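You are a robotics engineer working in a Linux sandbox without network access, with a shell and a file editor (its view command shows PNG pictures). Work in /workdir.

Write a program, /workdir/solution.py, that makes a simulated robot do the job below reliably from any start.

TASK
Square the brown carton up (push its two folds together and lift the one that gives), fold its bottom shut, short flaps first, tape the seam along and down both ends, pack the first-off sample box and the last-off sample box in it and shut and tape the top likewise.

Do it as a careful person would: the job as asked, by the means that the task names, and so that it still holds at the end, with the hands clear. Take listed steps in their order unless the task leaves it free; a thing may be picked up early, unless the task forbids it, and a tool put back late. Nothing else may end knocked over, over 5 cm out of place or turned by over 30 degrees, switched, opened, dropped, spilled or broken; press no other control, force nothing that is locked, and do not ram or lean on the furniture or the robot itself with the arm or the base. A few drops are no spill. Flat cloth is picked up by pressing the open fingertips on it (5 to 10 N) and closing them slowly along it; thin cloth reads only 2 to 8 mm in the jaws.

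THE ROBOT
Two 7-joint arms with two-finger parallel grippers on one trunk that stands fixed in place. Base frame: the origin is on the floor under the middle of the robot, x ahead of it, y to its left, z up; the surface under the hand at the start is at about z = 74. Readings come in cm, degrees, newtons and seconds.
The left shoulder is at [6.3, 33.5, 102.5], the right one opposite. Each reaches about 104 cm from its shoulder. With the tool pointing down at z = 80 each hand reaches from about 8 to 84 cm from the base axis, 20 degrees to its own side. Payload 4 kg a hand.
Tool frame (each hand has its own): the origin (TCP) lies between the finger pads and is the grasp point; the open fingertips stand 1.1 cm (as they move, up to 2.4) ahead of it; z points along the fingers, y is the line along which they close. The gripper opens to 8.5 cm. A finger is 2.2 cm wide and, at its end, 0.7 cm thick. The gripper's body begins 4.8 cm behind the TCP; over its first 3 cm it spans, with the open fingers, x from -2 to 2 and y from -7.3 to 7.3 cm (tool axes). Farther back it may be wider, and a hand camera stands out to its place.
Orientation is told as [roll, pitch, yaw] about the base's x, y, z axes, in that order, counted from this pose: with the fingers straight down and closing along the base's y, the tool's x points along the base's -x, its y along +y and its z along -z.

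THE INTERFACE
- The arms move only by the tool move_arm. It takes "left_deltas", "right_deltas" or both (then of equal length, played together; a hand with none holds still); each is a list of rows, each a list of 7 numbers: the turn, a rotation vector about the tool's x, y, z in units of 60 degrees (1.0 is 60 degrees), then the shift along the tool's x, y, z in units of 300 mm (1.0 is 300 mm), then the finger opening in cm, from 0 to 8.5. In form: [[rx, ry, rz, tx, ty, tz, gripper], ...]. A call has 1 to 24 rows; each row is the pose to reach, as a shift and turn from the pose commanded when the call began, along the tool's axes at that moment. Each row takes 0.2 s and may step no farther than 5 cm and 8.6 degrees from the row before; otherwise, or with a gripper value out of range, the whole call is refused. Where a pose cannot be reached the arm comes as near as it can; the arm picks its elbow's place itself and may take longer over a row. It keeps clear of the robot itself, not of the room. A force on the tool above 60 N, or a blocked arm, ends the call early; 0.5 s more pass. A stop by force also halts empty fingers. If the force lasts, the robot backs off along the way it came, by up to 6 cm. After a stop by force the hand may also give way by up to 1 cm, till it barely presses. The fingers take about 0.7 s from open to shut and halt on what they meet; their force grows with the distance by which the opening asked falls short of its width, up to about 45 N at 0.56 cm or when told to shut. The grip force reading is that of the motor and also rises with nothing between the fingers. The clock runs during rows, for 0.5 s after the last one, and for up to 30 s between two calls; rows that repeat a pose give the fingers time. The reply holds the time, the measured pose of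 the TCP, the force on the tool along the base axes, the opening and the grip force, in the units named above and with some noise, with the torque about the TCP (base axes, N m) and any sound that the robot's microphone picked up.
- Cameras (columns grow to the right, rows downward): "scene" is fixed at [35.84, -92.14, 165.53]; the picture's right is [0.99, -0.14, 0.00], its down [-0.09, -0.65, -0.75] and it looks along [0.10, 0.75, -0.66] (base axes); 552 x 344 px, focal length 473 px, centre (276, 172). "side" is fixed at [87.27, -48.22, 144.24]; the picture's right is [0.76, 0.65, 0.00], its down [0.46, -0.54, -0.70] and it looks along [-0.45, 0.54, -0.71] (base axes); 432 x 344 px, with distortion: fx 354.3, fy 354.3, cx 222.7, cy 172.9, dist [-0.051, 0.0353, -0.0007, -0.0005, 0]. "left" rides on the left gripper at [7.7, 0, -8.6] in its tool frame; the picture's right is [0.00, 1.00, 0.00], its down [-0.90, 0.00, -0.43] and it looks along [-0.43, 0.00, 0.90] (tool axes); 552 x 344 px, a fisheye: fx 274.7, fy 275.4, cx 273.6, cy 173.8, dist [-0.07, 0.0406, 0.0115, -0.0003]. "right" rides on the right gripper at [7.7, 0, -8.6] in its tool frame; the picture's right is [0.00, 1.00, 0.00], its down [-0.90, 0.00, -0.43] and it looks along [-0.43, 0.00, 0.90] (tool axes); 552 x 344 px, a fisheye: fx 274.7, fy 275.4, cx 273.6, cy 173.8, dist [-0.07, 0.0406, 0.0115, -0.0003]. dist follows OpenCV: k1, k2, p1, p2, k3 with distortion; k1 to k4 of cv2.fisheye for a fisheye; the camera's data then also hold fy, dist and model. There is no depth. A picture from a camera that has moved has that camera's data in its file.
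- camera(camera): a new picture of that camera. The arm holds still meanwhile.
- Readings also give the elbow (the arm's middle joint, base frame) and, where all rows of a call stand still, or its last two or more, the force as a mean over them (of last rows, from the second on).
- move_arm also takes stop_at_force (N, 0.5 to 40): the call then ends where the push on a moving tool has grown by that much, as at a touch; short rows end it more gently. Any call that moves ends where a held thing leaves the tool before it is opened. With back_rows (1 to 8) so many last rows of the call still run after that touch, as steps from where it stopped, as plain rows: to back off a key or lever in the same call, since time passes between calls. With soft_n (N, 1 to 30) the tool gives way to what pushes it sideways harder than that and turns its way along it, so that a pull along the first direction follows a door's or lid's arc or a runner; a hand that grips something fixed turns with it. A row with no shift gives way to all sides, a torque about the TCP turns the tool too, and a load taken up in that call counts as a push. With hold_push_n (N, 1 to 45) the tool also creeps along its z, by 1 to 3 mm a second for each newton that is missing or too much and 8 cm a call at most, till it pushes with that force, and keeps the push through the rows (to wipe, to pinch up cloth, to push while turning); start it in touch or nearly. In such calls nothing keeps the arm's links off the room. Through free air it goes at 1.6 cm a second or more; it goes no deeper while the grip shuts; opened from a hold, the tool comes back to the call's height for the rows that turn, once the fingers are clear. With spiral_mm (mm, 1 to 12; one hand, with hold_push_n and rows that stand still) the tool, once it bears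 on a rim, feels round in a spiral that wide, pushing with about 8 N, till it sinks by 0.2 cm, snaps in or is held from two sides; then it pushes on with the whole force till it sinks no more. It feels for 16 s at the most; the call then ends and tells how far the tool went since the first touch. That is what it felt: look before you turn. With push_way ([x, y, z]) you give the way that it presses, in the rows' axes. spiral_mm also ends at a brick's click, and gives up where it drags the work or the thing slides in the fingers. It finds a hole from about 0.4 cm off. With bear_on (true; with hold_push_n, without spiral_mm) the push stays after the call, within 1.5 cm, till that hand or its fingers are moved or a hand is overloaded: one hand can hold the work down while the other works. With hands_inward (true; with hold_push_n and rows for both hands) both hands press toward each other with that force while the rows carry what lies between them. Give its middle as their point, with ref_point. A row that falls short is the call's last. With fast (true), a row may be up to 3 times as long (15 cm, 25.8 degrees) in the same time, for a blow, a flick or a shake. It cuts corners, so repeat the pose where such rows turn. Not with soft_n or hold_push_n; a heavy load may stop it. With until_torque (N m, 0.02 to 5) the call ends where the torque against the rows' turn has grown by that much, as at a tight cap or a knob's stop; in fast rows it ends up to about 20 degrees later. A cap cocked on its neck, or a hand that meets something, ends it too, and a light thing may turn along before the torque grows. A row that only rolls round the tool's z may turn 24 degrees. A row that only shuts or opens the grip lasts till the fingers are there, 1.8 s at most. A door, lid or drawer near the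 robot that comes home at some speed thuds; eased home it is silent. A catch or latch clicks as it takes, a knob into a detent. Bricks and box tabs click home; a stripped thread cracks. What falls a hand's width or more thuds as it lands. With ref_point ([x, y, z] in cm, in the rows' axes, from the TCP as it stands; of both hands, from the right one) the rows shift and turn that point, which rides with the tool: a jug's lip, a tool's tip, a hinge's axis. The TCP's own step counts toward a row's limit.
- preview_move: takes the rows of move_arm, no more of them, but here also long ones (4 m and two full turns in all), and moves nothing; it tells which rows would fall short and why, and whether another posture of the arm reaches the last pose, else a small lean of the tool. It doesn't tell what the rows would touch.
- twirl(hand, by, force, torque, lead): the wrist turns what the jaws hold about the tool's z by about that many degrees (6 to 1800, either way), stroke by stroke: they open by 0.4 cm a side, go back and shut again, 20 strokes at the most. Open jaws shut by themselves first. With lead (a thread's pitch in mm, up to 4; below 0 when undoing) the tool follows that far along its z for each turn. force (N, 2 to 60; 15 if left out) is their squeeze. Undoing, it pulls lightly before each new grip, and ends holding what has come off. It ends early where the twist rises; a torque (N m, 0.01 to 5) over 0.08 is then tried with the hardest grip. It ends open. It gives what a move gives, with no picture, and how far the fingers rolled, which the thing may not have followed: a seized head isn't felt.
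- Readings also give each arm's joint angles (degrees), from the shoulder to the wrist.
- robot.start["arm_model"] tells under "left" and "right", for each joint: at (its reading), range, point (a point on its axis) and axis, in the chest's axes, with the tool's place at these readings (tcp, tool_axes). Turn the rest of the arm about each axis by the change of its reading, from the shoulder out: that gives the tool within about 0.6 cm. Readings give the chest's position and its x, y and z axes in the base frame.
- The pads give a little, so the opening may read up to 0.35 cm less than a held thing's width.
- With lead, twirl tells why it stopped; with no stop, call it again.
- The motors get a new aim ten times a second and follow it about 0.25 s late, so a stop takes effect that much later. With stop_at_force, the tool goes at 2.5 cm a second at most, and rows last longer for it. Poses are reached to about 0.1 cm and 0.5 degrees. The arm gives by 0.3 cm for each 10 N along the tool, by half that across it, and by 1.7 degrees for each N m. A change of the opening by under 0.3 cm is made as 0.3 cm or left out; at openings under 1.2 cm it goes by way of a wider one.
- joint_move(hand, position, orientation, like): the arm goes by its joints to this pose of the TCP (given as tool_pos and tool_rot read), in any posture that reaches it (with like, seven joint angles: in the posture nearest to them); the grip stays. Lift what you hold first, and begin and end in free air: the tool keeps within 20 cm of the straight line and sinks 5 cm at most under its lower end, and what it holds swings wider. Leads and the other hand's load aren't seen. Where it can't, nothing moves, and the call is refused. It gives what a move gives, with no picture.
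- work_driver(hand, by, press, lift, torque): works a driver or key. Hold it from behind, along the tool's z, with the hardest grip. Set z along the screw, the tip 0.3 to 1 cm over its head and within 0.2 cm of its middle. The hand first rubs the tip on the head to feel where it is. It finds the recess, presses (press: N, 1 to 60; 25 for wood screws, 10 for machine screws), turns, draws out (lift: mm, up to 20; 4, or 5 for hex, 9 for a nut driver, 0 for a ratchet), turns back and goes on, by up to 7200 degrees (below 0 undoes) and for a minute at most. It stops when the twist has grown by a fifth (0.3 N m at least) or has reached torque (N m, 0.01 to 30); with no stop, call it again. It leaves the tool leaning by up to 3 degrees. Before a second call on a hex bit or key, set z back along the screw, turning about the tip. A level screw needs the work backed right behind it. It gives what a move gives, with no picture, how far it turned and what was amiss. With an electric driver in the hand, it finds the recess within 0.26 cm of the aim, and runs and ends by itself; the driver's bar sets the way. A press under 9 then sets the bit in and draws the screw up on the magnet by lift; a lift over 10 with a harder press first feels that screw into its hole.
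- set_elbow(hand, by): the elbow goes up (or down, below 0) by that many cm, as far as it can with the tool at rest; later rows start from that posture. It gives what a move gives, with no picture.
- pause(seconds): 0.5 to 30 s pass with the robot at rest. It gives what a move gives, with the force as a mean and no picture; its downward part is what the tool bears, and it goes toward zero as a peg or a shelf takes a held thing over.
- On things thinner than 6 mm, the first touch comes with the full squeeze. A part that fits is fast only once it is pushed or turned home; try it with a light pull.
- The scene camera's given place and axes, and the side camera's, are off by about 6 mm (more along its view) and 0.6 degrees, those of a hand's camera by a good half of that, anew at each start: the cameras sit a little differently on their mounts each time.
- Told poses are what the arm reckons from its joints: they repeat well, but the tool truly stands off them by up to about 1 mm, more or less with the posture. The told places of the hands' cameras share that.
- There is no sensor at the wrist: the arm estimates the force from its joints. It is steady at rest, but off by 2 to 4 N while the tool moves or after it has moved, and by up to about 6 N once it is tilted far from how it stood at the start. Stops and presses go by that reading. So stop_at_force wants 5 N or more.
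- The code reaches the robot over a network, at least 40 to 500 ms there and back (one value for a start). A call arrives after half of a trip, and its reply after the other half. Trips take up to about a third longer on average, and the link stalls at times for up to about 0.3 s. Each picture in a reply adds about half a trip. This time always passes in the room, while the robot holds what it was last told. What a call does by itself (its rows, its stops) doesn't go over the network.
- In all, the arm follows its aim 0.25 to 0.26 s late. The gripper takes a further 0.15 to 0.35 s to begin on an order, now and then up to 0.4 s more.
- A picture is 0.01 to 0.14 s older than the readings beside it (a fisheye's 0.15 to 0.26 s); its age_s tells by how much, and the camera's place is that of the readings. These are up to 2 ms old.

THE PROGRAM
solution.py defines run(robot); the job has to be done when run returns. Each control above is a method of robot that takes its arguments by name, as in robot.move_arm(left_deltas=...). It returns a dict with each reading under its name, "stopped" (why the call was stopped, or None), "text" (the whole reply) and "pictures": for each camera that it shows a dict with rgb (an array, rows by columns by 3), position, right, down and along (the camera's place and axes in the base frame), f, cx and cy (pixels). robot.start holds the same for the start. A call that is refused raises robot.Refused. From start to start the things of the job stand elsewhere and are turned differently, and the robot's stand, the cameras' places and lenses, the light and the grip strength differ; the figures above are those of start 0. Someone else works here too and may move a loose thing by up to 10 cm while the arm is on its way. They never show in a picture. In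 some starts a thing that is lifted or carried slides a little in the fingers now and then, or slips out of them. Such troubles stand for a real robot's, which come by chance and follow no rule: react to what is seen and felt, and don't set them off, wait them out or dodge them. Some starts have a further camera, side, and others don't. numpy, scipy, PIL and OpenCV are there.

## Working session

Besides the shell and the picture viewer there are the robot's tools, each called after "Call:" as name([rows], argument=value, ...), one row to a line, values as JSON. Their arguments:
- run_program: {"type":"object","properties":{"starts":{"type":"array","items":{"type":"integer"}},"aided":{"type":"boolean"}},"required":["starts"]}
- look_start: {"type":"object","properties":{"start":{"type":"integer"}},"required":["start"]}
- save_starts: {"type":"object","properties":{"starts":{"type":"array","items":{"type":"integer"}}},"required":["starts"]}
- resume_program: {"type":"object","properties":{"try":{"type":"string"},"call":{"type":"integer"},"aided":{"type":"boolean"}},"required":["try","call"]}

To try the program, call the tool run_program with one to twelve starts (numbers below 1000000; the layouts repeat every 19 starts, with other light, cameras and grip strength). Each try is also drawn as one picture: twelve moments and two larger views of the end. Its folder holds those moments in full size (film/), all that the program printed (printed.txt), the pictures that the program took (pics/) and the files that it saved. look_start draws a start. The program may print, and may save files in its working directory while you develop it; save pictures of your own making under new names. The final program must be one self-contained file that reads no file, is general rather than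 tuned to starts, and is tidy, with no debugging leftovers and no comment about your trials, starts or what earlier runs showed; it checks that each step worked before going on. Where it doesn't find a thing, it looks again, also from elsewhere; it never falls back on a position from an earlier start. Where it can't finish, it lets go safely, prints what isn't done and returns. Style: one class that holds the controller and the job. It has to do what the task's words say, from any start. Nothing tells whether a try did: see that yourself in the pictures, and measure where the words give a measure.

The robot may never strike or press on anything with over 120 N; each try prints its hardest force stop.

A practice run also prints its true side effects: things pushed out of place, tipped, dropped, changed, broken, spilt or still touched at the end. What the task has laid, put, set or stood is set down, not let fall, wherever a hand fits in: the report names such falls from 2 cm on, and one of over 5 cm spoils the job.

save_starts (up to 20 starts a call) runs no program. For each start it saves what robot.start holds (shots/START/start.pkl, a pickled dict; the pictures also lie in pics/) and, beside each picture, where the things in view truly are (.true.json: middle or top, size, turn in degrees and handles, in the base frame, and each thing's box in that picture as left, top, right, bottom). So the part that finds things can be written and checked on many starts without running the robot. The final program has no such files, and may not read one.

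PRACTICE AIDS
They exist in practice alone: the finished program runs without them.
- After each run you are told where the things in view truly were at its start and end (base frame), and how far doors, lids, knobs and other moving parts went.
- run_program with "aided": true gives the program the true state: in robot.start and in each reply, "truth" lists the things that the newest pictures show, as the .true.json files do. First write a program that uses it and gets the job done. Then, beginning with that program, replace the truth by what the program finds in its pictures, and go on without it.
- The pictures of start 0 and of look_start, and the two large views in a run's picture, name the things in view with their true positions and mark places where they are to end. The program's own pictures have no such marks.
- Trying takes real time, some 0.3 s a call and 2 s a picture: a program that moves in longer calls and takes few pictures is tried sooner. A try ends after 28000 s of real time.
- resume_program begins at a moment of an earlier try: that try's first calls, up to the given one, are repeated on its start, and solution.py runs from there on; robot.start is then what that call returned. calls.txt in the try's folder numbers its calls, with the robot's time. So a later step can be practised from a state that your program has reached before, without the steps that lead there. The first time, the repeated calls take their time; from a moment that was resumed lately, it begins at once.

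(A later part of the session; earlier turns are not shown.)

```bash
cd /workdir && sed -n 420,900p job.py
```

```text
        """Straight to a pose, with the wrist twisting the short or the long way round."""
        start, frame, _ = self.aim[hand]
        normal = np.cross(frame[:, 2], goal[1][:, 2])
        tilt = np.degrees(np.arctan2(np.linalg.norm(normal), frame[:, 2] @ goal[1][:, 2]))
        normal = normal if tilt > 0.01 else X
        twist = heading(X, (rot(normal, tilt) @ frame).T @ goal[1][:, 0])
        twist -= long_way * 360 * np.sign(twist)
        count = 1 + int(max(np.linalg.norm(goal[0] - start) / 4.5, np.hypot(tilt, twist) / 8.3))
        return [(start + (goal[0] - start) * part,
                 rot(normal, tilt * part) @ frame @ rot(Z, twist * part), goal[2])
                for part in np.arange(1, count + 1) / count]

    def best_swing(self, hand, path):
        """The leeway and the rows of the better swing to the first pose of a path."""
        options = []
        for long_way in (False, True):
            rows = self.swing_path(hand, path[0], long_way)
            leeway = min(self.leeway(hand, rows[2::3] + path), 12)
            options.append((leeway - len(rows) / 20, rows))
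            if leeway == 12:
                break
        return max(options, key=lambda option: option[0])

    def swing(self, **paths):
        """Through free air to the first pose of each path, so that the rest of it is in reach."""
        rows = {hand: self.best_swing(hand, path if isinstance(path, list) else [path])[1]
                for hand, path in paths.items()}
        self.go(step=4.8, turn=8.5, **rows)

    def either_way(self, hand, path):
        """The path, or the same with the gripper turned half round, whichever the arm does best."""
        turned = [(point, tool * [-1, -1, 1], gap) for point, tool, gap in path]
        return max(path, turned, key=lambda option: self.best_swing(hand, option)[0])

    def set_gap(self, hand, gap, hold=3):
        self.go(hold=hold, **{hand: (*self.aim[hand][:2], gap)})

    def grip(self, hand, name, gap, width):
        """Shuts the fingers on a thing. From then on they have to stay a width apart."""
        self.set_gap(hand, gap, 4)
        self.held[hand] = name, width
        self.check_held()

    def set_down(self, hand, pose, gap):
        """Lowers the held thing to a pose, or till it touches, and lets go of it."""
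        self.go(step=0.3, guard=9, hold=1, **{hand: pose})
        del self.held[hand]
        self.set_gap(hand, gap)

    def press(self, hand, way, force, load, give, most):
        """Moves along a direction, by no more than a length, till load() reads a force.

        give is how far the hand goes for each newton.
        """
        gone = 0.0
        for _ in range(12):
            missing = force - load()
            step = np.clip(gone + give * missing, -most, most) - gone
            if abs(missing) < 0.2 * force or abs(step) < 0.05:
                break
            self.go(**{hand: shifted(self.aim[hand], step * way)}, step=0.3, hold=1)
            gone += step
        if load() < 0.5 * force:
            raise RuntimeError('there is nothing to press on')

    def rise(self, height, hands=HANDS):
        """Straight up to a height above the table."""
        low = {hand: TABLE + height - self.aim[hand][0][2] for hand in hands}
        low = {hand: shifted(self.aim[hand], by * Z) for hand, by in low.items() if by > 0.5}
        if low:
            with suppress(RuntimeError):
                self.go(**low)

    def raise_elbows(self):
        for hand in HANDS:
            lacking = TABLE + 43 - self.now[hand + '_elbow'][2]
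            if lacking > 2:
                self.now = self.robot.set_elbow(hand=hand, by=lacking)

    def pause(self, seconds):
        self.now = self.robot.pause(seconds=seconds)

    # ---- Looking ----

    def see(self, *hands):
        """Pictures from the hands' cameras, with their colours sorted."""
        self.pause(0.5)
        views = []
        for hand in hands:
            view = dict(self.robot.camera(camera=hand)['pictures'][hand])
            view['frame'] = np.transpose([view['right'], view['down'], view['along']])
            view['position'] = view['position'] + view['frame'] @ self.mount[hand]
            if hand not in self.cast:
                self.cast[hand] = table_colour(view)
            views.append({**view, **colour_masks(view['rgb'], self.cast[hand])})
        return views

    def see_from(self, poses):
        self.rise(min(pose[0][2] for pose in poses.values()) - TABLE - 5)
        self.swing(**poses)
        return self.see(*HANDS)

    def look_around(self):
        """Finds the boxes and the tape gun, and the carton while it is flat."""
        for x in (45, 53, 40):
            views = [view for places in ((30, -30), (6, -56)) for view in self.see_from(
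                {hand: (np.array([x, y, TABLE + 35]), axes(-Z, -SIDE[hand] * Y), 8.5)
                 for hand, y in zip(HANDS, places)})]
            if (all(self.is_packed(colour) or self.find_box(colour, views) for colour in NAMES)
                    and self.find_gun(views) and (self.stance != 'flat' or self.find_flat(views))):
                return views
        raise RuntimeError('the carton, a sample box or the tape gun is not to be seen')

    def survey(self):
        """Finds the things, and the room that there is for the work."""
        views = self.look_around()
        known = np.vstack([
            placed(FLAT_CARTON * 1.08, *self.at[:2], heading(X, self.u)),
            placed(block([22, 16, 7], [6, 0, 3]), *self.gun[0][:2], heading(X, self.gun[1]))])
        xs, depth = np.arange(50, 66), 62
        for view in views:
            clutter = np.uint8(view['card'] & (silhouette(view, known) == 0))
            clutter = cv2.morphologyEx(clutter, cv2.MORPH_OPEN, np.ones((5, 5)))
            taken = sample(view, clutter, patch(TABLE * Z, X, xs, Y, np.arange(-28, 16))).sum(1) > 1
            depth = min([depth, *xs[taken] - 4])
        self.fold_spot = np.array([np.clip(depth - 13, 41, 44), -4, TABLE])
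        self.tape_spot = np.array([np.clip(depth - 17, 38, 43), 0, TABLE])
        ys = np.arange(24, 33)
        light = sample(views[0], views[0]['rgb'].max(2), patch(TABLE * Z, Y, ys, X, np.arange(36, 58)))
        light = np.percentile(light, 30, axis=1)
        self.park_line = min([29, *ys[light < 0.45 * light.max()] - 3])
        self.calibrate()

    def calibrate(self):
        """Finds how far each camera is off its told place, from the flat carton seen two ways."""
        over = np.array([np.clip(self.at[0] + 2, 42, 51), max(self.at[1], -18), TABLE + 33])
        views = self.view_carton() + self.see_from(
            {hand: (over - SIDE[hand] * 14 * Y, axes(-Z, X), 8.5) for hand in HANDS})
        rows, places = [0.2 * np.eye(8)[2:]], [np.zeros(6)]
        for index, view in enumerate(views):
            (x, y, _, z), quality = fit(
                [view], 'card', lambda x, y, yaw, z: placed(FLAT_CARTON + z * Z, x, y, yaw),
                [[*self.at[:2], heading(X, self.u), 0]], [1, 1, 2, 1])
            if quality > 0.8:
                rows.append(np.hstack([np.eye(3, 2), np.kron(np.eye(2)[index % 2], -view['frame'])]))
                places.append([x, y, z])
        errors = np.linalg.lstsq(np.vstack(rows), np.hstack(places), rcond=None)[0][2:].reshape(2, 3)
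        if abs(errors).max() < 3:
            self.mount = {hand: self.mount[hand] + error for hand, error in zip(HANDS, errors)}

    def view_carton(self, swing=0):
        """Pictures of the carton from above its two ends."""
        out = rot(Z, np.clip(heading(X, -self.u), 55, 78) + swing) @ X
        target = self.at + max(MIDDLE[self.stance], 6) * Z
        over = np.array([np.clip(target[0], 39, 46), np.clip(target[1], -14, 8), target[2] + 31])
        return self.see_from({hand: looking(over - SIDE[hand] * 23 * out, target) for hand in HANDS})

    def find_flat(self, views):
        """Finds the flat carton. The slots between its flaps are nearer to its left end."""
        at, u, quality = locate(views, 'card', FLAT_CARTON, range(0, 180, 20), 2 * CARD * Z)
        if quality < 0.82:
            return False

        def slot(way):
            lines = patch(at + 2 * CARD * Z, way, np.arange(-4, -2.2, 0.1), np.cross(Z, way),
                          np.r_[-11:-6:0.5, 6:11:0.5])
            shades = [sample(view, view['rgb'][..., 0], lines).mean(1) for view in views]
            return sum(np.median(shade) - shade.min() for shade in shades if shade.min() > 0)

        self.at, self.u, self.corner = at, max(u, -u, key=slot), 0
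        return True

    def find_erect(self, views, stance):
        """Measures where the carton is, how square it is and how its upper flaps stand."""
        lower = FOLDS[3] if self.bottom_shut and stance != 'inverted' else FOLDS[0]

        def shape(x, y, yaw, corner, *flaps):
            return placed(carton_shape(stance, corner, flaps or FOLDS[0], lower), x, y, yaw)

        forms = ([[corner] for corner in (88, 60, 35)] if stance == 'lying'
                 else [[90, *flaps] for flaps in FOLDS])
        guesses = [[*place, heading(X, self.u) + yaw, *form] for form in forms
                   for place in [self.at[:2]] + blobs(views, 'card', MIDDLE[stance])
                   for yaw in (0, -30, 30, -60, 60)]
        values, quality = fit(views, 'card', shape, guesses, [1.5, 1.5, 8, 8, 15, 15, 15, 15][:len(guesses[0])])
        if quality < 0.87 or values[3] < 15:
            return False
        self.at, self.u = np.array([*values[:2], TABLE]), rot(Z, values[2]) @ X
        self.corner, self.flaps = values[3], list(values[4:]) or FOLDS[0]
        return True

    def find_carton(self):
        """Finds the carton as it should stand now, or else as it stood before."""
        for swing in (0, 25, -12):
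            self.views = views = self.view_carton(swing)
            for stance in dict.fromkeys([self.stance, self.last_stance]):
                if self.find_flat(views) if stance == 'flat' else self.find_erect(views, stance):
                    self.stance = self.last_stance = stance
                    return
        raise RuntimeError('the carton is not to be seen as it should stand')

    def find_box(self, colour, views):
        """Finds a sample box. If it has fallen over, the name on its label marks its top."""
        standing = locate(views, colour, STANDING_BOX, range(0, 180, 30), 5 * Z)
        fallen = locate(views, colour, FALLEN_BOX, range(0, 90, 30), 3 * Z)
        at, way, quality = max(standing, fallen, key=lambda found: found[2])
        if quality < 0.55:
            return False

        def label(way):
            band = patch(at + BOX[1] * Z, way, np.arange(1.5, 2.3, 0.1), np.cross(Z, way),
                         np.arange(-2.2, 2.3, 0.1))
            return sum(sample(view, view['rgb'].max(2), band).mean() for view in views)

        if fallen[2] > standing[2]:
            way = min((rot(Z, turn) @ way for turn in range(0, 360, 90)), key=label)
        self.boxes[colour] = at, way, fallen[2] > standing[2]
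        return True

    def find_gun(self, views, lies=GUN_SHAPES, turns=range(0, 360, 8)):
        """Finds the tape gun: its place, the direction of its nose and how it lies."""
        best = 0.5
        for lie in lies:
            shape = GUN_SHAPES[lie]
            at, along, quality = locate(views, 'red', shape, turns, shape[:-1].mean((0, 1)), shape[-1].mean(0))
            if quality > best:
                best, self.gun = quality, (at, along, lie)
            if best > 0.8:
                break
        return best > 0.5

    def find_hub(self):
        """Where the held gun's hub is along the tool's axes, told by the dark ring round it."""
        view, = self.see('right')
        point, tool = self.pose('right')
        red = np.float32(view['rgb'][..., 0]) + 10
        lines = 1 - red / cv2.morphologyEx(red, cv2.MORPH_CLOSE, np.ones((9, 9)))
        angles = np.arange(0, 360, 5)
        ring = HUB_RADIUS * np.column_stack([cos(angles), sin(angles), 0 * angles])
        hub = (GUN_HUB - GUN_GRIP) * [1, -1, -1]
        for step, blur in ((0.25, 4), (0.05, 1)):
            places = hub + step * np.mgrid[-6:7, -6:7, -6:7].reshape(3, -1).T
            darkness = sample(view, cv2.GaussianBlur(lines, (0, 0), blur),
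                              point + (places[:, None] + ring) @ tool.T).mean(1)
            hub = places[darkness.argmax()]
        if darkness.max() < 0.17:
            raise RuntimeError('the tape gun does not sit right in the fingers')
        return hub

    # ---- The carton's frame ----

    @property
    def n(self):
        return np.cross(Z, self.u)

    @property
    def middle(self):
        return self.at + MIDDLE[self.stance] * Z

    @property
    def rim(self):
        """The middle of the plane of the upper creases."""
        return self.middle + TALL * Z

    def stand_by(self, hand):
        """Draws a hand aside, and unwinds its arm if it has strayed from the plain posture."""
        self.swing(**{hand: (np.array([44, -SIDE[hand] * 35, TABLE + 32]),
                             axes(-Z, -SIDE[hand] * Y), 8.5)})
        if abs(self.now[hand + '_joint angles'] - PLAIN_POSTURE).max() > 45:
            with suppress(self.robot.Refused):
                self.now = self.robot.joint_move(
                    hand=hand, position=self.now[hand + '_tool_pos'],
                    orientation=self.now[hand + '_tool_rot'], like=PLAIN_POSTURE.tolist())
                self.resync(hand)

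    # ---- The sample boxes ----

    @staticmethod
    def over_box(at, side, height, gap, lean=0):
        """The hand at a height over a place, with its camera to one side and leaning away from it."""
        return at + height * Z, axes(-Z * cos(lean) + side * sin(lean), side), gap

    def plan_box(self, colour, side):
        """The turn and lean with which the left hand best grips a box."""
        at, way, fallen = self.boxes[colour]
        for lean in (0, 20, -20):
            options = []
            for turn in range(0, 360, 90 if fallen else 180):
                toward = rot(Z, turn) @ way
                leeway = self.best_swing(
                    'left', [self.over_box(at, toward, height, 8.5, lean) for height in (19, 4)])[0]
                crowded = self.stance != 'flat' and np.linalg.norm(at + 10 * toward - self.at) < 16
                twist = abs(heading(toward, rot(Z, turn * fallen) @ side))
                options.append((leeway - twist / 40 - 15 * crowded, leeway, turn))
            _, leeway, turn = max(options)
            if leeway > 0:
                break
        return turn, lean

    def carry_box(self, colour, spot, side, lift):
        """Takes a box with the left hand and sets it down at a spot, lengthwise along side.

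        A fallen box is set down with its top towards side.
        """
        for _ in range(TRIES):
            turn, lean = self.plan_box(colour, side)
            at, way, fallen = self.boxes[colour]
            width, level = (BOX[0], 2.2) if fallen else (BOX[1], BOX[2] - 1.3)
            gap, toward = min(width + 2.2, 8.5), rot(Z, turn) @ way
            self.rise(20, ['left'])
            self.swing(left=[self.over_box(at, toward, height, gap, lean) for height in (19, level)])
            for height, slack in ((level + 5.5, 3), (level, 1)):
                if not self.find_box(colour, self.see('left')):
                    raise RuntimeError(f'the {NAMES[colour]} is not where it was')
                last, (at, way, now_fallen) = at, self.boxes[colour]
                way = rot(Z, turn) @ way if fallen else way * np.sign(way @ toward)
                if np.linalg.norm(at - last) > slack or now_fallen != fallen or way @ toward < 0.9:
                    break
                toward = way
                self.approach(left=self.over_box(at, toward, height, gap, lean))
            else:
                break
        else:
            raise RuntimeError(f'the {NAMES[colour]} does not stay in place')
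        self.set_gap('left', width + 0.4, 1)
        self.grip('left', NAMES[colour], width - 0.3, width - 0.17)
        above, low, down = (self.over_box(spot, rot(Z, turn * fallen) @ side, level + height,
                                          width - 0.3, lean) for height in (lift, 2, -0.2))
        self.go(left=shifted(self.aim['left'], lift * Z), step=3)
        self.swing(left=[above, down])
        self.approach(left=low)
        self.set_down('left', down, min(width + 1.2, 8.5))
        self.boxes[colour] = spot, side, fallen
        self.go(left=shifted(self.aim['left'], max(lift, 14) * Z), step=3)

    def stand_box_up(self, colour):
        """Takes a box that lies with its top to the left by its ends, and turns it upright."""
        at, top, _ = self.boxes[colour]

        def pose(part, lift, gap=BOX[0] - 0.3):
            turn = rot(np.cross(top, Z), 90 * part)
            middle = (BOX[1] * cos(90 * part) + BOX[2] * sin(90 * part)) / 2
            tool = axes(-Z * cos(50) - top * sin(50), Z)
            return at + (middle + lift) * Z + turn @ (0.7 * (top + Z)), turn @ tool, gap

        self.swing(left=[pose(0, 12, 8.5), pose(0, 0), pose(0.5, 1), pose(1, 0)])
        self.approach(left=pose(0, 0, 8.5))
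        self.set_gap('left', BOX[0] + 0.4, 1)
        self.grip('left', NAMES[colour], BOX[0] - 0.3, BOX[0] - 0.17)
        self.go(left=[pose(part, 1.2) for part in np.linspace(0, 1, 7)], step=1.5)
        self.set_down('left', pose(1, -0.2), 8.5)
        self.go(left=shifted(self.aim['left'], 14 * Z), step=3)
        self.swing(left=self.over_box(at, X, 19, 8.5))

    def is_parked(self, colour):
        at, _, fallen = self.boxes[colour]
        return not fallen and at[0] > 35 and at[1] > self.park_line - 1.5

    def park(self, colour):
        """Stands a box at the left, out of the way of the work."""
        at, _, fallen = self.boxes[colour]
        others = [box[0] for name, box in self.boxes.items() if name != colour]
        spots = [np.array([x, self.park_line, TABLE]) for x in range(36, 60)]
        spot = min(spots, key=lambda spot: abs(spot[0] - np.clip(at[0], 38, 52)) + 10 * sum(
            max(0, 12.5 - np.linalg.norm(spot - other)) for other in others))
        self.carry_box(colour, spot, Y if fallen else X, 8.5 if self.stance == 'flat' else 19.3)
        if self.boxes[colour][2]:
            self.stand_box_up(colour)
        if not self.find_box(colour, self.see('left')):
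            raise RuntimeError(f'the {NAMES[colour]} is not where it was set down')

    def park_boxes(self):
        for colour in NAMES:
            if not self.is_parked(colour):
                self.park(colour)

    def is_packed(self, colour):
        """Whether the last pictures of the open carton show a box's colour through its mouth."""
        if self.stance != 'upright':
            return False
        mouth = patch(self.rim + FLAP * Z, self.u, np.arange(-9, 9, 0.5), self.n, np.arange(-6, 6, 0.5))
        return max(self.flaps) > 40 or any(
            sample(view, view[colour], mouth).mean() > 0.012 for view in self.views)

    def pack(self, colour):
        """Stands a box in one end of the carton, with the hand's camera over the other end."""
        self.stand_by('right')
        if not self.is_parked(colour):
            self.park(colour)
            self.find_carton()
            self.stand_by('right')
        end = -1 if colour == 'green' else 1
        self.carry_box(colour, self.at + 4.2 * end * self.u + 2 * CARD * Z, -end * self.u, 19.3)
        self.find_carton()

    # ---- Squaring the carton up ----

    def place_flat(self):
        """Presses on the flat carton with both hands and slides it to the work spot."""
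        goal = self.fold_spot - 3 * Y
        for _ in range(TRIES):
            self.find_carton()
            at, twist = self.at, heading(self.u, -Y)
            if np.linalg.norm(goal - at) < 2 and abs(twist) < 5:
                return
            u = self.u if abs(twist) < 90 else -self.u
            twist = np.clip(heading(-Y, u) + twist, -92, 92) - heading(-Y, u)

            def pose(hand, part, height):
                way = SIDE[hand] * rot(Z, twist * part ** 1.5) @ u
                point = at + (goal - at) * part + 12 * way + height * Z
                return tips_at(point, axes(-Z, way), 8.0)

            paths = {hand: self.either_way(hand, [pose(hand, 0, 12), pose(hand, 0, 2.5)] + [
                pose(hand, part, 0.45) for part in np.linspace(0, 1, 9)] + [pose(hand, 1, 4)])
                for hand in HANDS}
            self.swing(**paths)
            self.approach(**{hand: path[1] for hand, path in paths.items()})
            self.go(**{hand: path[2] for hand, path in paths.items()}, step=0.6, hold=1)
            self.go(**{hand: path[3:] for hand, path in paths.items()}, step=1.5, turn=4)
            self.at, self.u = goal, rot(Z, twist) @ self.u
        raise RuntimeError('the flat carton does not slide to the work spot')

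    def square(self):
        """Pushes the two folds together, lifts the right one and sets the creases past square."""
        if self.stance == 'flat':
            self.place_flat()
        u, base = self.u, self.at - WIDE * cos(self.corner) * self.u

        def finger(side, lean, along, height):
            """Both fingertips' inner edges at a place; lean is outwards."""
            tool = axes(-Z * cos(lean) - side * u * sin(lean), side * u)
            edge = base + along * u + (height + max(0, -2.2 * tool[2, 0])) * Z
            return tips_at(edge + 1.1 * tool[:, 0], tool, 5.0)

        def left(along, height, lean=7):
            return finger(-1, lean, along, height)

        def right(along, height, lean=-6):
            return finger(1, lean, along, height)

        def arc(angle, out, down, lean):
            return right(LONG + 2 * WIDE * cos(angle) + out, 2 * WIDE * sin(angle) + 0.3 - down, lean)

        slant = u * cos(20) - Z * sin(20)
        fork = axes(-u * sin(20) - Z * cos(20), self.n)

        def over_fold(along, height):
            """The outer pad lies on the right wall and the inner fingertip on the upper one."""
            return tips_at(base + along * u + height * Z - 2.25 * slant, fork, 4.5)

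        def on_fold(angle, press=0.0, out=0.0):
            along = LONG + 2 * WIDE * cos(angle) - 0.3 + max(0, -1.5 * cos(angle) / sin(angle))
            return over_fold(along + out, 2 * WIDE * sin(angle) - 0.76 - press)

        if self.stance == 'flat':
            self.swing(left=[left(-12, 14), left(-11, 0)], right=[right(25.5, 14), right(25.5, 0)])
            self.approach(left=left(-12, 2), right=right(25.5, 2))
            self.go(left=[left(-12, -0.05), left(-9.6, -0.05)],
                    right=[right(25.5, 0.15), right(23.5, 0.15)], step=1)
            self.stance = 'lying'
            self.go(left=[left(-9.4, -0.05), left(-7.3, -0.05)],
                    right=[right(23.3, 2), right(21.2, 2)], step=0.3, hold=2)
            self.go(left=left(-9.4, 0.05), right=right(23, 3), step=0.5)
            self.go(left=[left(-9.4, 0.05)] * 4 + [left(-9.9, 0.15, 30)],
                    right=[arc(angle, -0.6, 0.5, -6) for angle in (20, 30, 40, 50)]
                    + [arc(angle, 0, 1.5, 0) for angle in (60, 70, 80, 90)], step=1.5)
            self.go(right=[arc(angle, 0.5, 1.5, 0) for angle in (75, 60, 45, 30)]
                    + [right(24, 8, 0), right(24, 13, 0)], step=3)
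            start = 30
        else:
            self.swing(left=[left(-12, 16, 30), left(-11, 0, 30)])
            self.approach(left=[left(-11, 2, 30), left(-11, 0.15, 30), left(-9.9, 0.15, 30)])
            start = self.corner - 9
        self.swing(right=[shifted(on_fold(start, 0, 1.5), 7 * Z), on_fold(start), on_fold(130)])
        self.go(right=[on_fold(start, 0, 1.5)] + [on_fold(angle) for angle in np.linspace(start, 90, 5)]
                + [on_fold(90, 0.8)], step=1.5)
        self.go(left=[left(-10.8, 2, 30), left(-11.5, 8, 30), left(-15, 20, 30), left(-28, 22, 20)])
        self.go(right=[on_fold(angle, 0.6) for angle in (100, 110, 120, 127, 132)], step=1)
        self.pause(7)
        self.go(right=[on_fold(angle, -1.5) for angle in (130, 110, 100, 90, 80)]
```

```bash
cd /workdir && sed -n 900,1380p job.py
```

```text
        self.go(right=[on_fold(angle, -1.5) for angle in (130, 110, 100, 90, 80)]
                + [over_fold(17, 22)], step=2)
        self.at = base
        self.find_carton()

    # ---- Turning the carton ----

    def tumble(self, stance, sense, lean, offset):
        """Squeezes the end walls and gives the carton a quarter turn about its length.

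        With sense 1 the upper side comes towards the robot. The hands begin leaning that way
        by lean, and hold the walls at offset from their middles.
        """
        u, middle, twist = self.u, self.middle, heading(self.u, -Y)
        before, after = MIDDLE[self.stance], MIDDLE[stance]
        open_end = TALL + FLAP if self.stance == 'lying' and stance == 'inverted' else after

        def pose(hand, part, lift, clear=-0.35, back=0):
            up = rot(u, lean) @ Z
            tool = axes(-SIDE[hand] * u * cos(32) - up * sin(32), up)
            edge = offset + SIDE[hand] * (LONG + CARD + clear) * u
            point, _, gap = tips_at(edge - 1.1 * tool[:, 0], tool, 6.0)
            turn = rot(Z, twist * part) @ rot(u, sense * 90 * part - back)
            height = before * cos(90 * part) + open_end * sin(90 * part) + lift
            centre = self.at + (self.fold_spot - self.at) * part + height * Z
            return centre + turn @ point, turn @ tool, gap

        def both(*poses):
            return {hand: [pose(hand, *args) for args in poses] for hand in HANDS}

        carry = [(part, 1.5) for part in np.linspace(0, 1, 7)]
        self.swing(**both((0, 9, 5), (0, 0), *carry))
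        if sense > 0:
            self.raise_elbows()
        self.approach(**both((0, 0, 2.5), (0, 0, 0.6)))
        self.go(**both((0, 0)), step=0.3, hold=1)
        self.stance = stance
        self.go(**both(*carry), step=2, turn=6)
        self.go(**both((1, -0.1), (1, -0.1), (1, 0, 0.5), (1, 1, 3)), step=0.8)
        # Leaning back first keeps the wrists from turning inside out as they rise.
        back = max(0, lean + sense * 90 + 5)
        self.go(**both((1, 2, 3, back), (1, 12, 6, back)))
        self.at, self.u = self.fold_spot, -Y
        self.find_carton()

    def swivel(self, spot, way):
        """Squeezes the end walls from above and moves the carton to a spot, with u along way."""
        if np.linalg.norm(self.at - spot) < 1.5 and self.u @ way > cos(4):
            return
        at, u, twist, height = self.at, self.u, heading(self.u, way), self.rim[2] - TABLE - 3

        def pose(hand, part, lift, clear=-0.3):
            out = SIDE[hand] * rot(Z, twist * part) @ u
            lean = 4 if hand == 'left' else 18
            tool = axes(-Z * cos(lean) - out * sin(lean), -SIDE[hand] * out)
            edge = at + (spot - at) * part + (LONG + CARD + clear) * out + (height + lift) * Z
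            return tips_at(edge - 1.1 * SIDE[hand] * tool[:, 0], tool, 6.0)

        def both(*poses):
            return {hand: [pose(hand, *args) for args in poses] for hand in HANDS}

        carry = [(part, 0.5) for part in np.linspace(0, 1, 10)]
        self.swing(**both((0, 11, 2), (0, 0), *carry[::3]))
        self.approach(**both((0, 0, 2), (0, 0, 0.6)))
        self.go(**both((0, 0)), step=0.3)
        self.go(**both(*carry), turn=6)
        self.go(**both((1, 0), (1, 0), (1, 0, 0.5), (1, 0, 2)), step=1)
        self.go(**both((1, 11, 2)))
        self.at, self.u = spot, way
        self.find_carton()

    def stand_inverted(self):
        self.tumble('inverted', -1, 20, 1.5 * Z)

    def lay_over(self):
        self.bottom_shut = True
        self.swivel(self.fold_spot, -Y)
        self.tumble('lying', 1, -70, 0 * Z)

    def stand_upright(self):
        self.tumble('upright', 1, -55, 2 * self.n)

    # ---- Folding the flaps ----

    @staticmethod
    def on_flap(crease, out, angle, reach, lean, gap):
        """Fingertips on the outer face of a flap that is folded in by an angle."""
        tool = axes(-Z * cos(lean) - out * sin(lean), out)
        along, normal = Z * cos(angle) - out * sin(angle), out * cos(angle) + Z * sin(angle)
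        edge = 1.1 * np.clip(5 * tool[:, 0] @ normal, -1, 1) * tool[:, 0]
        return tips_at(crease + reach * along + CARD * normal + edge, tool, gap)

    def fold_short_flaps(self):
        """Folds both short flaps in at once and holds them till their creases have set."""
        def both(*angles):
            return {hand: [self.on_flap(self.rim + SIDE[hand] * LONG * self.u - CARD * Z,
                                        SIDE[hand] * self.u, angle, 4.5, 20, 0.0)
                           for angle in angles] for hand in HANDS}

        deepest = 111 if self.stance == 'upright' else 118
        self.swing(**{hand: shifted(path[0], 5 * Z) for hand, path in both(-25).items()})
        self.approach(**both(-25))
        self.go(**both(0, 15, 30, 45, 60, 75, 90, 100, deepest), step=1.5)
        self.pause(7)
        self.go(**both(100, 90, 75, 60, 45), step=2)
        self.find_carton()

    def fold_long_flaps(self):
        """While the left hand holds the short flaps down, the right one rolls the near long flap
        over them by its edge. The left hand then folds the far one."""
        rim, u, n = self.rim, self.u, self.n
        pinch = axes(-u * sin(62) - Z * cos(62), Z)

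        def near(angle, gap=0.0, back=0.0):
            turn = rot(-u, angle)
            grip = 9.6 * u - CARD / 2 * n + 5 * Z - back * pinch[:, 2]
            return rim - WIDE * n + turn @ grip, turn @ pinch, gap

        def far(angle):
            return self.on_flap(rim + WIDE * n, n, angle, 5, 0, 8.5)

        def above(height, across=2.8):
            return tips_at(rim + across * n + height * Z, axes(-Z, n), 8.5)

        start = min(self.flaps[3], 50) if self.flaps[3] > 10 else 0
        self.swing(left=[above(10), far(0)],
                   right=[shifted(near(start, 3, 6), 4 * Z), near(start), near(72)])
        self.approach(left=above(5), right=near(start, 3, 5))
        self.go(left=above(-0.7), step=1.5)
        self.approach(right=near(start, 3))
        self.grip('right', 'flap', 0.0, CARD / 2)
        self.go(right=[near(angle) for angle in np.linspace(start, 50, 6)], turn=5)
        self.go(left=[above(9), above(9, 10.5), far(-15)], step=3)
        self.go(left=[far(angle) for angle in (0, 15, 30, 45, 60, 75, 90, 94)],
                right=[near(angle) for angle in (50, 50, 50, 50, 56, 62, 67, 72)], step=1.5)
        self.pause(8)
        self.go(left=[far(angle) for angle in (75, 60, 45)] + [above(9, 4)],
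                right=[near(angle) for angle in (62, 52, 45)], step=2)
        del self.held['right']
        self.set_gap('right', 2.0, 2)
        self.go(right=[near(45, 2, 5), shifted(near(45, 2, 8), 5 * Z)], step=2)
        self.find_carton()

    # ---- Taping ----

    def hold_seam(self):
        """The left fingers close both long flaps and hold them, one on either side of the seam."""
        tool = axes(-Z * cos(15) - self.u * sin(15), self.u)

        def pose(angle, lift=0.0):
            gap = 2 * (WIDE - 5.2 * sin(angle) - CARD * cos(angle))
            height = 5.2 * cos(angle) + CARD * sin(angle) + 0.28 + lift
            return tips_at(self.rim + 3 * self.u + height * Z, tool, gap)

        self.swing(left=[pose(38, 5), pose(90)])
        self.go(left=[pose(angle) for angle in (38, 45, 52, 60, 68, 76, 83, 90)] + [pose(90, -0.8)],
                step=0.5)

    def hold_side(self):
        """The left fingers move out of the gun's way and press the carton to the table."""
        tool = axes(-Z * cos(20) + self.n * sin(20), -self.n)

        def pose(lift, across=-5):
            return tips_at(self.rim + across * self.n + (0.9 + lift) * Z, tool, 8.5)

        self.go(left=shifted(self.aim['left'], 4 * Z), step=1)
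        self.go(left=shifted(self.aim['left'], 2 * Z - 8 * self.n))
        self.swing(left=[pose(5, -7), pose(0)])
        self.go(left=[pose(1.5), pose(0.3)], step=1.2, hold=1)
        free = self.force('left')
        self.press('left', -Z, 14, lambda: (self.force('left') - free)[2], 0.04, 2.0)

    @staticmethod
    def over_gun(gun, height, gap, grip=GUN_GRIP):
        at, along, _ = gun
        lie = np.column_stack([along, np.cross(Z, along), Z])
        return at + lie @ grip + (GUN_HEIGHT + height) * Z, axes(-Z, along), gap

    @staticmethod
    def hoisting(pitch, height, aside=0.0, gap=0.0):
        """The hand in the open at the right, with the gun's nose pointing out and pitched down."""
        out = rot(Z, -120) @ X
        tool = axes(-Z * cos(pitch) - out * sin(pitch), out * cos(pitch) - Z * sin(pitch))
        return np.array([45, -41, TABLE + height]) + aside * out, tool, gap

    def beside_carton(self):
        """The hand at the right of the carton, with the gun hanging clear of its top."""
        return np.array([43, -25, self.rim[2] + 23]), axes(Y, -Z), 0.0

    def hoist_path(self, length=19.5, gap=0.0):
        """From lying to hanging, for a gun that reaches a length beyond the fingers."""
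        return [self.hoisting(pitch, length * sin(pitch) + 3.7 * cos(pitch) + 1.5, 0, gap)
                for pitch in range(0, 91, 15)]

    def gun_pose(self, along, height, lean, across=0.0):
        """The hand's pose with the gun's roller at a place by the seam and its handle leaning back."""
        down = self.u * sin(lean) - Z * cos(lean)
        lie = np.column_stack([down, np.cross(self.n, down), self.n])
        roller = self.rim + along * self.u + across * self.n + height * Z
        return roller - lie @ self.roller, axes(-self.n, down), 0.0

    def gun_place(self, at_end=False):
        """Where the gun belongs: where it was found, but meanwhile clear of the work."""
        at, along, lie = self.gun_home or self.gun
        return at if at_end or at[1] < -41 else np.array([at[0], -46, TABLE]), along, lie

    def gun_lies(self, place, slack=3):
        at, along, lie = self.gun
        return np.linalg.norm(at - place[0]) < slack and along @ place[1] > cos(15) and lie == place[2]

    def look_at_gun(self, place):
        """Finds the gun from close by, if it lies about as it does at a place."""
        if not self.find_gun(self.see('right'), [place[2]], heading(X, place[1]) + np.arange(-24, 25, 6)):
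            raise RuntimeError('the tape gun is not where it was')

    def take_gun(self):
        """Grips the gun's handle: next to the roll, or lightly at its end if it is upside down."""
        flipped = self.gun[2] == 'upside down'
        for _ in range(TRIES):
            gun = self.gun
            self.rise(19, ['right'])
            self.swing(right=[self.over_gun(gun, height, 4.6) for height in (24, 0)])
            self.go(right=self.over_gun(gun, 16, 4.6))
            self.look_at_gun(gun)
            if self.gun_lies(gun):
                gun = self.gun
                self.approach(right=self.over_gun(gun, 12 if flipped else 6, 4.6))
                self.look_at_gun(gun)
                if self.gun_lies(gun, 1):
                    break
        else:
            raise RuntimeError('the tape gun does not stay in place')
        self.gun_home = self.gun_home or gun
        self.approach(right=[self.over_gun(gun, height, 4.6, GUN_TAIL if flipped else GUN_GRIP)
                             for height in (6, 0)])
        self.grip('right', 'tape gun', 1.8 if flipped else 0.0, 1.95)

    def skim(self, grip, *path):
        """Carries the gun just over the table to the first pose of a path, and on along it.

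        On the way the gun turns about its middle, which lies grip ahead of the fingers.
        """
        lacking = TABLE + 5.2 - self.aim['right'][0][2]
        if lacking > 0.5:
            self.go(right=shifted(self.aim['right'], lacking * Z), step=0.5)
        rows = self.best_swing('right', list(path))[1]
        ahead = np.linspace(self.aim['right'][1][:, 0], path[0][1][:, 0], len(rows) + 1)[1:]
        rows = [shifted(row, grip * (way - row[1][:, 0])) for row, way in zip(rows, ahead)]
        self.go(right=rows[1::2] + list(path), step=3, turn=6)

    def lay_gun(self, place, length=19.5):
        if self.aim['right'][1][2, 2] > -0.9:
            self.go(right=[self.beside_carton(), *self.hoist_path(length)[::-1]], step=3, turn=6)
        self.skim(4.2, self.over_gun(place, 1.5, 0.0))
        self.set_down('right', self.over_gun(place, -0.05, 0.0), 4.6)
        self.go(right=self.over_gun(place, 16, 4.6))

    def turn_gun_over(self):
        """Stands the gun on its nose and lays it down on its other side. It turns in the fingers."""
        self.take_gun()
        down = [self.hoisting(pitch, 27.5 * cos(angle) + GUN_HEIGHT * sin(angle), 27.5 * sin(angle), 1.8)
                for angle, pitch in ((0, 100), (15, 100), (30, 85), (45, 65), (60, 45), (75, 25), (88, 5))]
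        self.skim(12.6, *self.hoist_path(27.5, 1.8))
        self.go(right=down, step=1.5, turn=4)
        self.set_down('right', shifted(down[-1], -Z), 4.6)

    def tip_gun(self):
        """Takes a gun that stands on an edge to its place, and leans it till it tips onto its side."""
        roll, pitch = GUN_EDGES[self.gun[2]]
        up = np.sign(roll) * Y

        def pose(place, part, lift, gap=0.0, back=0):
            frame = rot(Z, heading(X, place[1])) @ rot(Y, pitch * (part - 1)) @ rot(X, roll * (1 - part / 2))
            grip = -7 * X + GUN_GRIP[1] * Y + (0.7 + back) * up
            return place[0] + (4.9 + lift) * Z + frame @ grip, frame @ axes(-up, -X), gap

        self.swing(right=[pose(self.gun, 0, lift, 6.5) for lift in (25, 0)])
        self.approach(right=pose(self.gun, 0, 0, 6.5))
        self.grip('right', 'tape gun', 0.0, 1.95)
        self.skim(-7, pose(self.gun_place(), 0, 1.5), pose(self.gun_place(), 1, 2.5))
        self.set_down('right', pose(self.gun_place(), 1, 1.3), 6.5)
        self.go(right=pose(self.gun_place(), 1, 2, 6.5, 9), step=2)

    def drag_gun(self):
        """Presses the fingertips on the gun's roll and slides it out into the open."""
        at, along, lie = self.gun
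        tool = axes(-Z, -Y)
        top = at + GUN_HUB[0] * along + (10.8 if lie in GUN_EDGES else 5.7) * Z
        self.swing(right=tips_at(top + (TABLE + 28 - top[2]) * Z, tool, 0.0))
        self.approach(right=tips_at(top + 1.2 * Z, tool, 0.0))
        free = self.force('right')
        self.press('right', -Z, 9, lambda: (self.force('right') - free)[2], 0.04, 3.0)
        self.go(right=shifted(self.aim['right'], ([44, -48, 0] - top) * [1, 1, 0]), step=1)

    def move_gun(self, at_end=False):
        """Lays the gun where it belongs, the right way up and from wherever it has fallen."""
        for _ in range(TRIES):
            at, along, lie = self.gun
            if self.gun_home and not self.gun_lies(self.gun_home) and at[1] + max(0, -12 * along[1]) > -29:
                self.drag_gun()
            elif lie in GUN_EDGES:
                self.tip_gun()
            elif lie == 'upside down':
                self.turn_gun_over()
            else:
                break
            self.look_around()
        else:
            raise RuntimeError('the tape gun cannot be laid the right way up')
        self.take_gun()
        self.lay_gun(self.gun_place(at_end))
        self.look_at_gun(self.gun_place(at_end))

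    def tape(self):
        """Runs one strip up the left end, along the seam and down the right end, and cuts it.

        On the end walls the roller is driven in past the touch, so that the fingers give a
        little and keep it pressed on.
        """
        def stroke(*poses, step=0.6, turn=4):
            self.go(right=[self.gun_pose(*pose) for pose in poses], step=step, turn=turn)

        def twist():
            return np.array(self.now['right_moment']) @ self.n

        def bear(pose, way, force, load, give):
            """Presses the roller on; where it then is tells how the gun sits in the hand."""
            self.press('right', way, force, load, give, 1.8)
            point, tool, _ = self.gun_pose(*pose)
            self.roller = self.roller + (point - self.aim['right'][0]) @ tool * [1, -1, -1]

        def bear_down(pose):
            bear(pose, -Z, 10, lambda: self.force('right')[2] - weight, 0.04)

        if not self.gun_lies(self.gun_place()):
            self.move_gun()
            self.find_carton()
        self.swivel(self.tape_spot, rot(Z, 210) @ X)
        self.stand_by('right')
        self.hold_seam()
        self.take_gun()
        hub, self.roller = self.find_hub(), GUN_ROLLER - GUN_GRIP
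        self.skim(4.2, *self.hoist_path(), self.beside_carton())
        stroke((-12, 4, -5, 6), (-13.5, 3, -5), step=3, turn=6)
        slide = self.find_hub() - hub
        if np.linalg.norm(slide) > 0.9:
            raise RuntimeError('the tape gun has slid in the fingers')
        self.roller = self.roller + slide * [1, -1, -1.7]
        stroke((-13, -4, -5), (-13, -4, -5), step=2)
        weight, slack = self.force('right')[2], twist()
        stroke((-11.7, -4, -5), step=0.4)
        bear((-11.35, -4, -5), self.u, 2.5, lambda: (twist() - slack) / 0.18, 0.14)
        stroke((-10.35, -4, -5), step=0.2)
        stroke((-9.95, 0, -5), (-9.95, 0.7, -5), step=0.4)
        for _ in range(TRIES):
            stroke((-9.6, 1.05, -5), step=0.2)
            if twist() - slack < 0.45:
                break
            self.roller = self.roller + 0.3 * X
        else:
            raise RuntimeError('the roller does not come over the edge')
        stroke((-8, 1.05, -5), step=0.4)
        bear_down((-8, 1.05, -5))
        stroke((-5, 1.05, -2))
        self.hold_side()
        stroke((-2, 1.05, 3))
        bear_down((-2, 1.05, 3))
        stroke((2, 1.05, 8))
        bear_down((2, 1.05, 8))
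        stroke((9, 1.05, 8), (10.2, 1, 5), (10.8, 0.5, 0), (11, 0, -8),
               (10.9, -0.6, -18), (10.8, -0.9, -35), (10.7, -1.2, -54))
        stroke((10.1, -1.2, -54), (9.5, -4.2, -54), step=0.3)
        stroke((9.7, -4.2, -50), (10, -4.2, -46), (10.3, -4.2, -42), (10.9, -4.2, -38), turn=2)
        stroke((14, -4.2, -35), (16, 3, -20), step=2)
        self.go(left=shifted(self.aim['left'], 8 * Z - 4 * self.n))
        stroke((14, 4, -5, 12), step=3, turn=6)
        self.lay_gun(self.gun_place(self.stance == 'upright'))
        self.look_at_gun(self.gun_place(self.stance == 'upright'))
        self.find_carton()

    def is_taped(self):
        """Whether the last pictures show shut flaps, and tape on the seam and down both ends."""
        rim, u, n = self.rim, self.u, self.n
        return (min(self.flaps[2:]) > 75
                and shows_tape(self.views, rim + 2 * CARD * Z, u, np.arange(-9, 9.1, 0.5), n)
                and all(shows_tape([view], rim + SIDE[hand] * (LONG + CARD) * u, -Z,
                                   np.arange(1, 3.1, 0.25), n) for hand, view in zip(HANDS, self.views)))

    # ---- The job ----

    def let_go(self):
        """Sets down what the hands hold and draws them back."""
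        for hand in reversed(HANDS):
            self.resync(hand)
            name = self.held.get(hand, [None])[0]
            if name == 'tape gun':
                if self.aim[hand][0][1] > -22:
                    self.go(right=shifted(self.aim[hand], 8 * Z), step=1)
                self.lay_gun(self.gun_place(), 29)
            elif name in NAMES.values():
                self.set_down(hand, shifted(self.aim[hand], (TABLE + 2 - self.aim[hand][0][2]) * Z), 8.5)
            else:
                self.held.pop(hand, None)
                self.set_gap(hand, max(self.aim[hand][2], 2.0))
            with suppress(RuntimeError):
                self.go(step=1, **{hand: shifted(self.aim[hand], 2 * Z - 4 * self.aim[hand][1][:, 2])})
        self.rise(28)

    def attempt(self, name, action, done):
        """Does a step till the pictures show that it is done. After a mishap it looks afresh."""
        upset = False
        for _ in range(2 * TRIES):
            try:
                if upset:
                    self.let_go()
                    for hand in HANDS:
                        self.stand_by(hand)
                    if self.stance != 'flat':
                        self.find_carton()
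                    self.look_around()
                    upset = False
                if not done():
                    action()
                if done():
                    return True
                print(f'The pictures do not show this as done yet: {name}.')
            except (RuntimeError, self.robot.Refused) as mishap:
                print(f'While trying to {name}: {mishap}.')
                upset = True
        return False

    def steps(self):
        def shutting(end):
            return [(f'fold the short {end} flaps', self.fold_short_flaps, lambda: min(self.flaps[:2]) > 45),
                    (f'fold the long {end} flaps', self.fold_long_flaps, lambda: min(self.flaps[2:]) > 28),
                    (f'tape the {end}', self.tape, self.is_taped)]

        def packing(colour):
            return f'pack the {NAMES[colour]}', lambda: self.pack(colour), lambda: self.is_packed(colour)

        def standing(stance):
            return lambda: self.stance == stance and self.corner > 72

        gun_aside = 'lay the tape gun aside', self.move_gun, lambda: self.gun_lies(self.gun_place())
        return [
            ('find the things', self.survey, lambda: self.park_line is not None),
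            ('move the boxes out of the way', self.park_boxes, lambda: all(map(self.is_parked, NAMES))),
            gun_aside,
            ('square the carton up', self.square, standing('lying')),
            ('stand it on its top flaps', self.stand_inverted, standing('inverted')),
            *shutting('bottom'),
            gun_aside,
            ('lay the carton over', self.lay_over, standing('lying')),
            ('stand it on its bottom', self.stand_upright, standing('upright')),
            packing('green'),
            packing('blue'),
            *shutting('top'),
            ('put the tape gun back', lambda: self.move_gun(True),
             lambda: self.gun_lies(self.gun_place(True)))]

    def run(self):
        steps = self.steps()
        while steps and self.attempt(*steps[0]):
            del steps[0]
        if not steps:
            print('The carton is packed and taped.')
            return
        try:
            self.let_go()
        except (RuntimeError, self.robot.Refused) as mishap:
            print(f'While letting go: {mishap}.')
        print('Not done: ' + '; '.join(step[0] for step in steps) + '.')


def run(robot):
    Job(robot).run()
```

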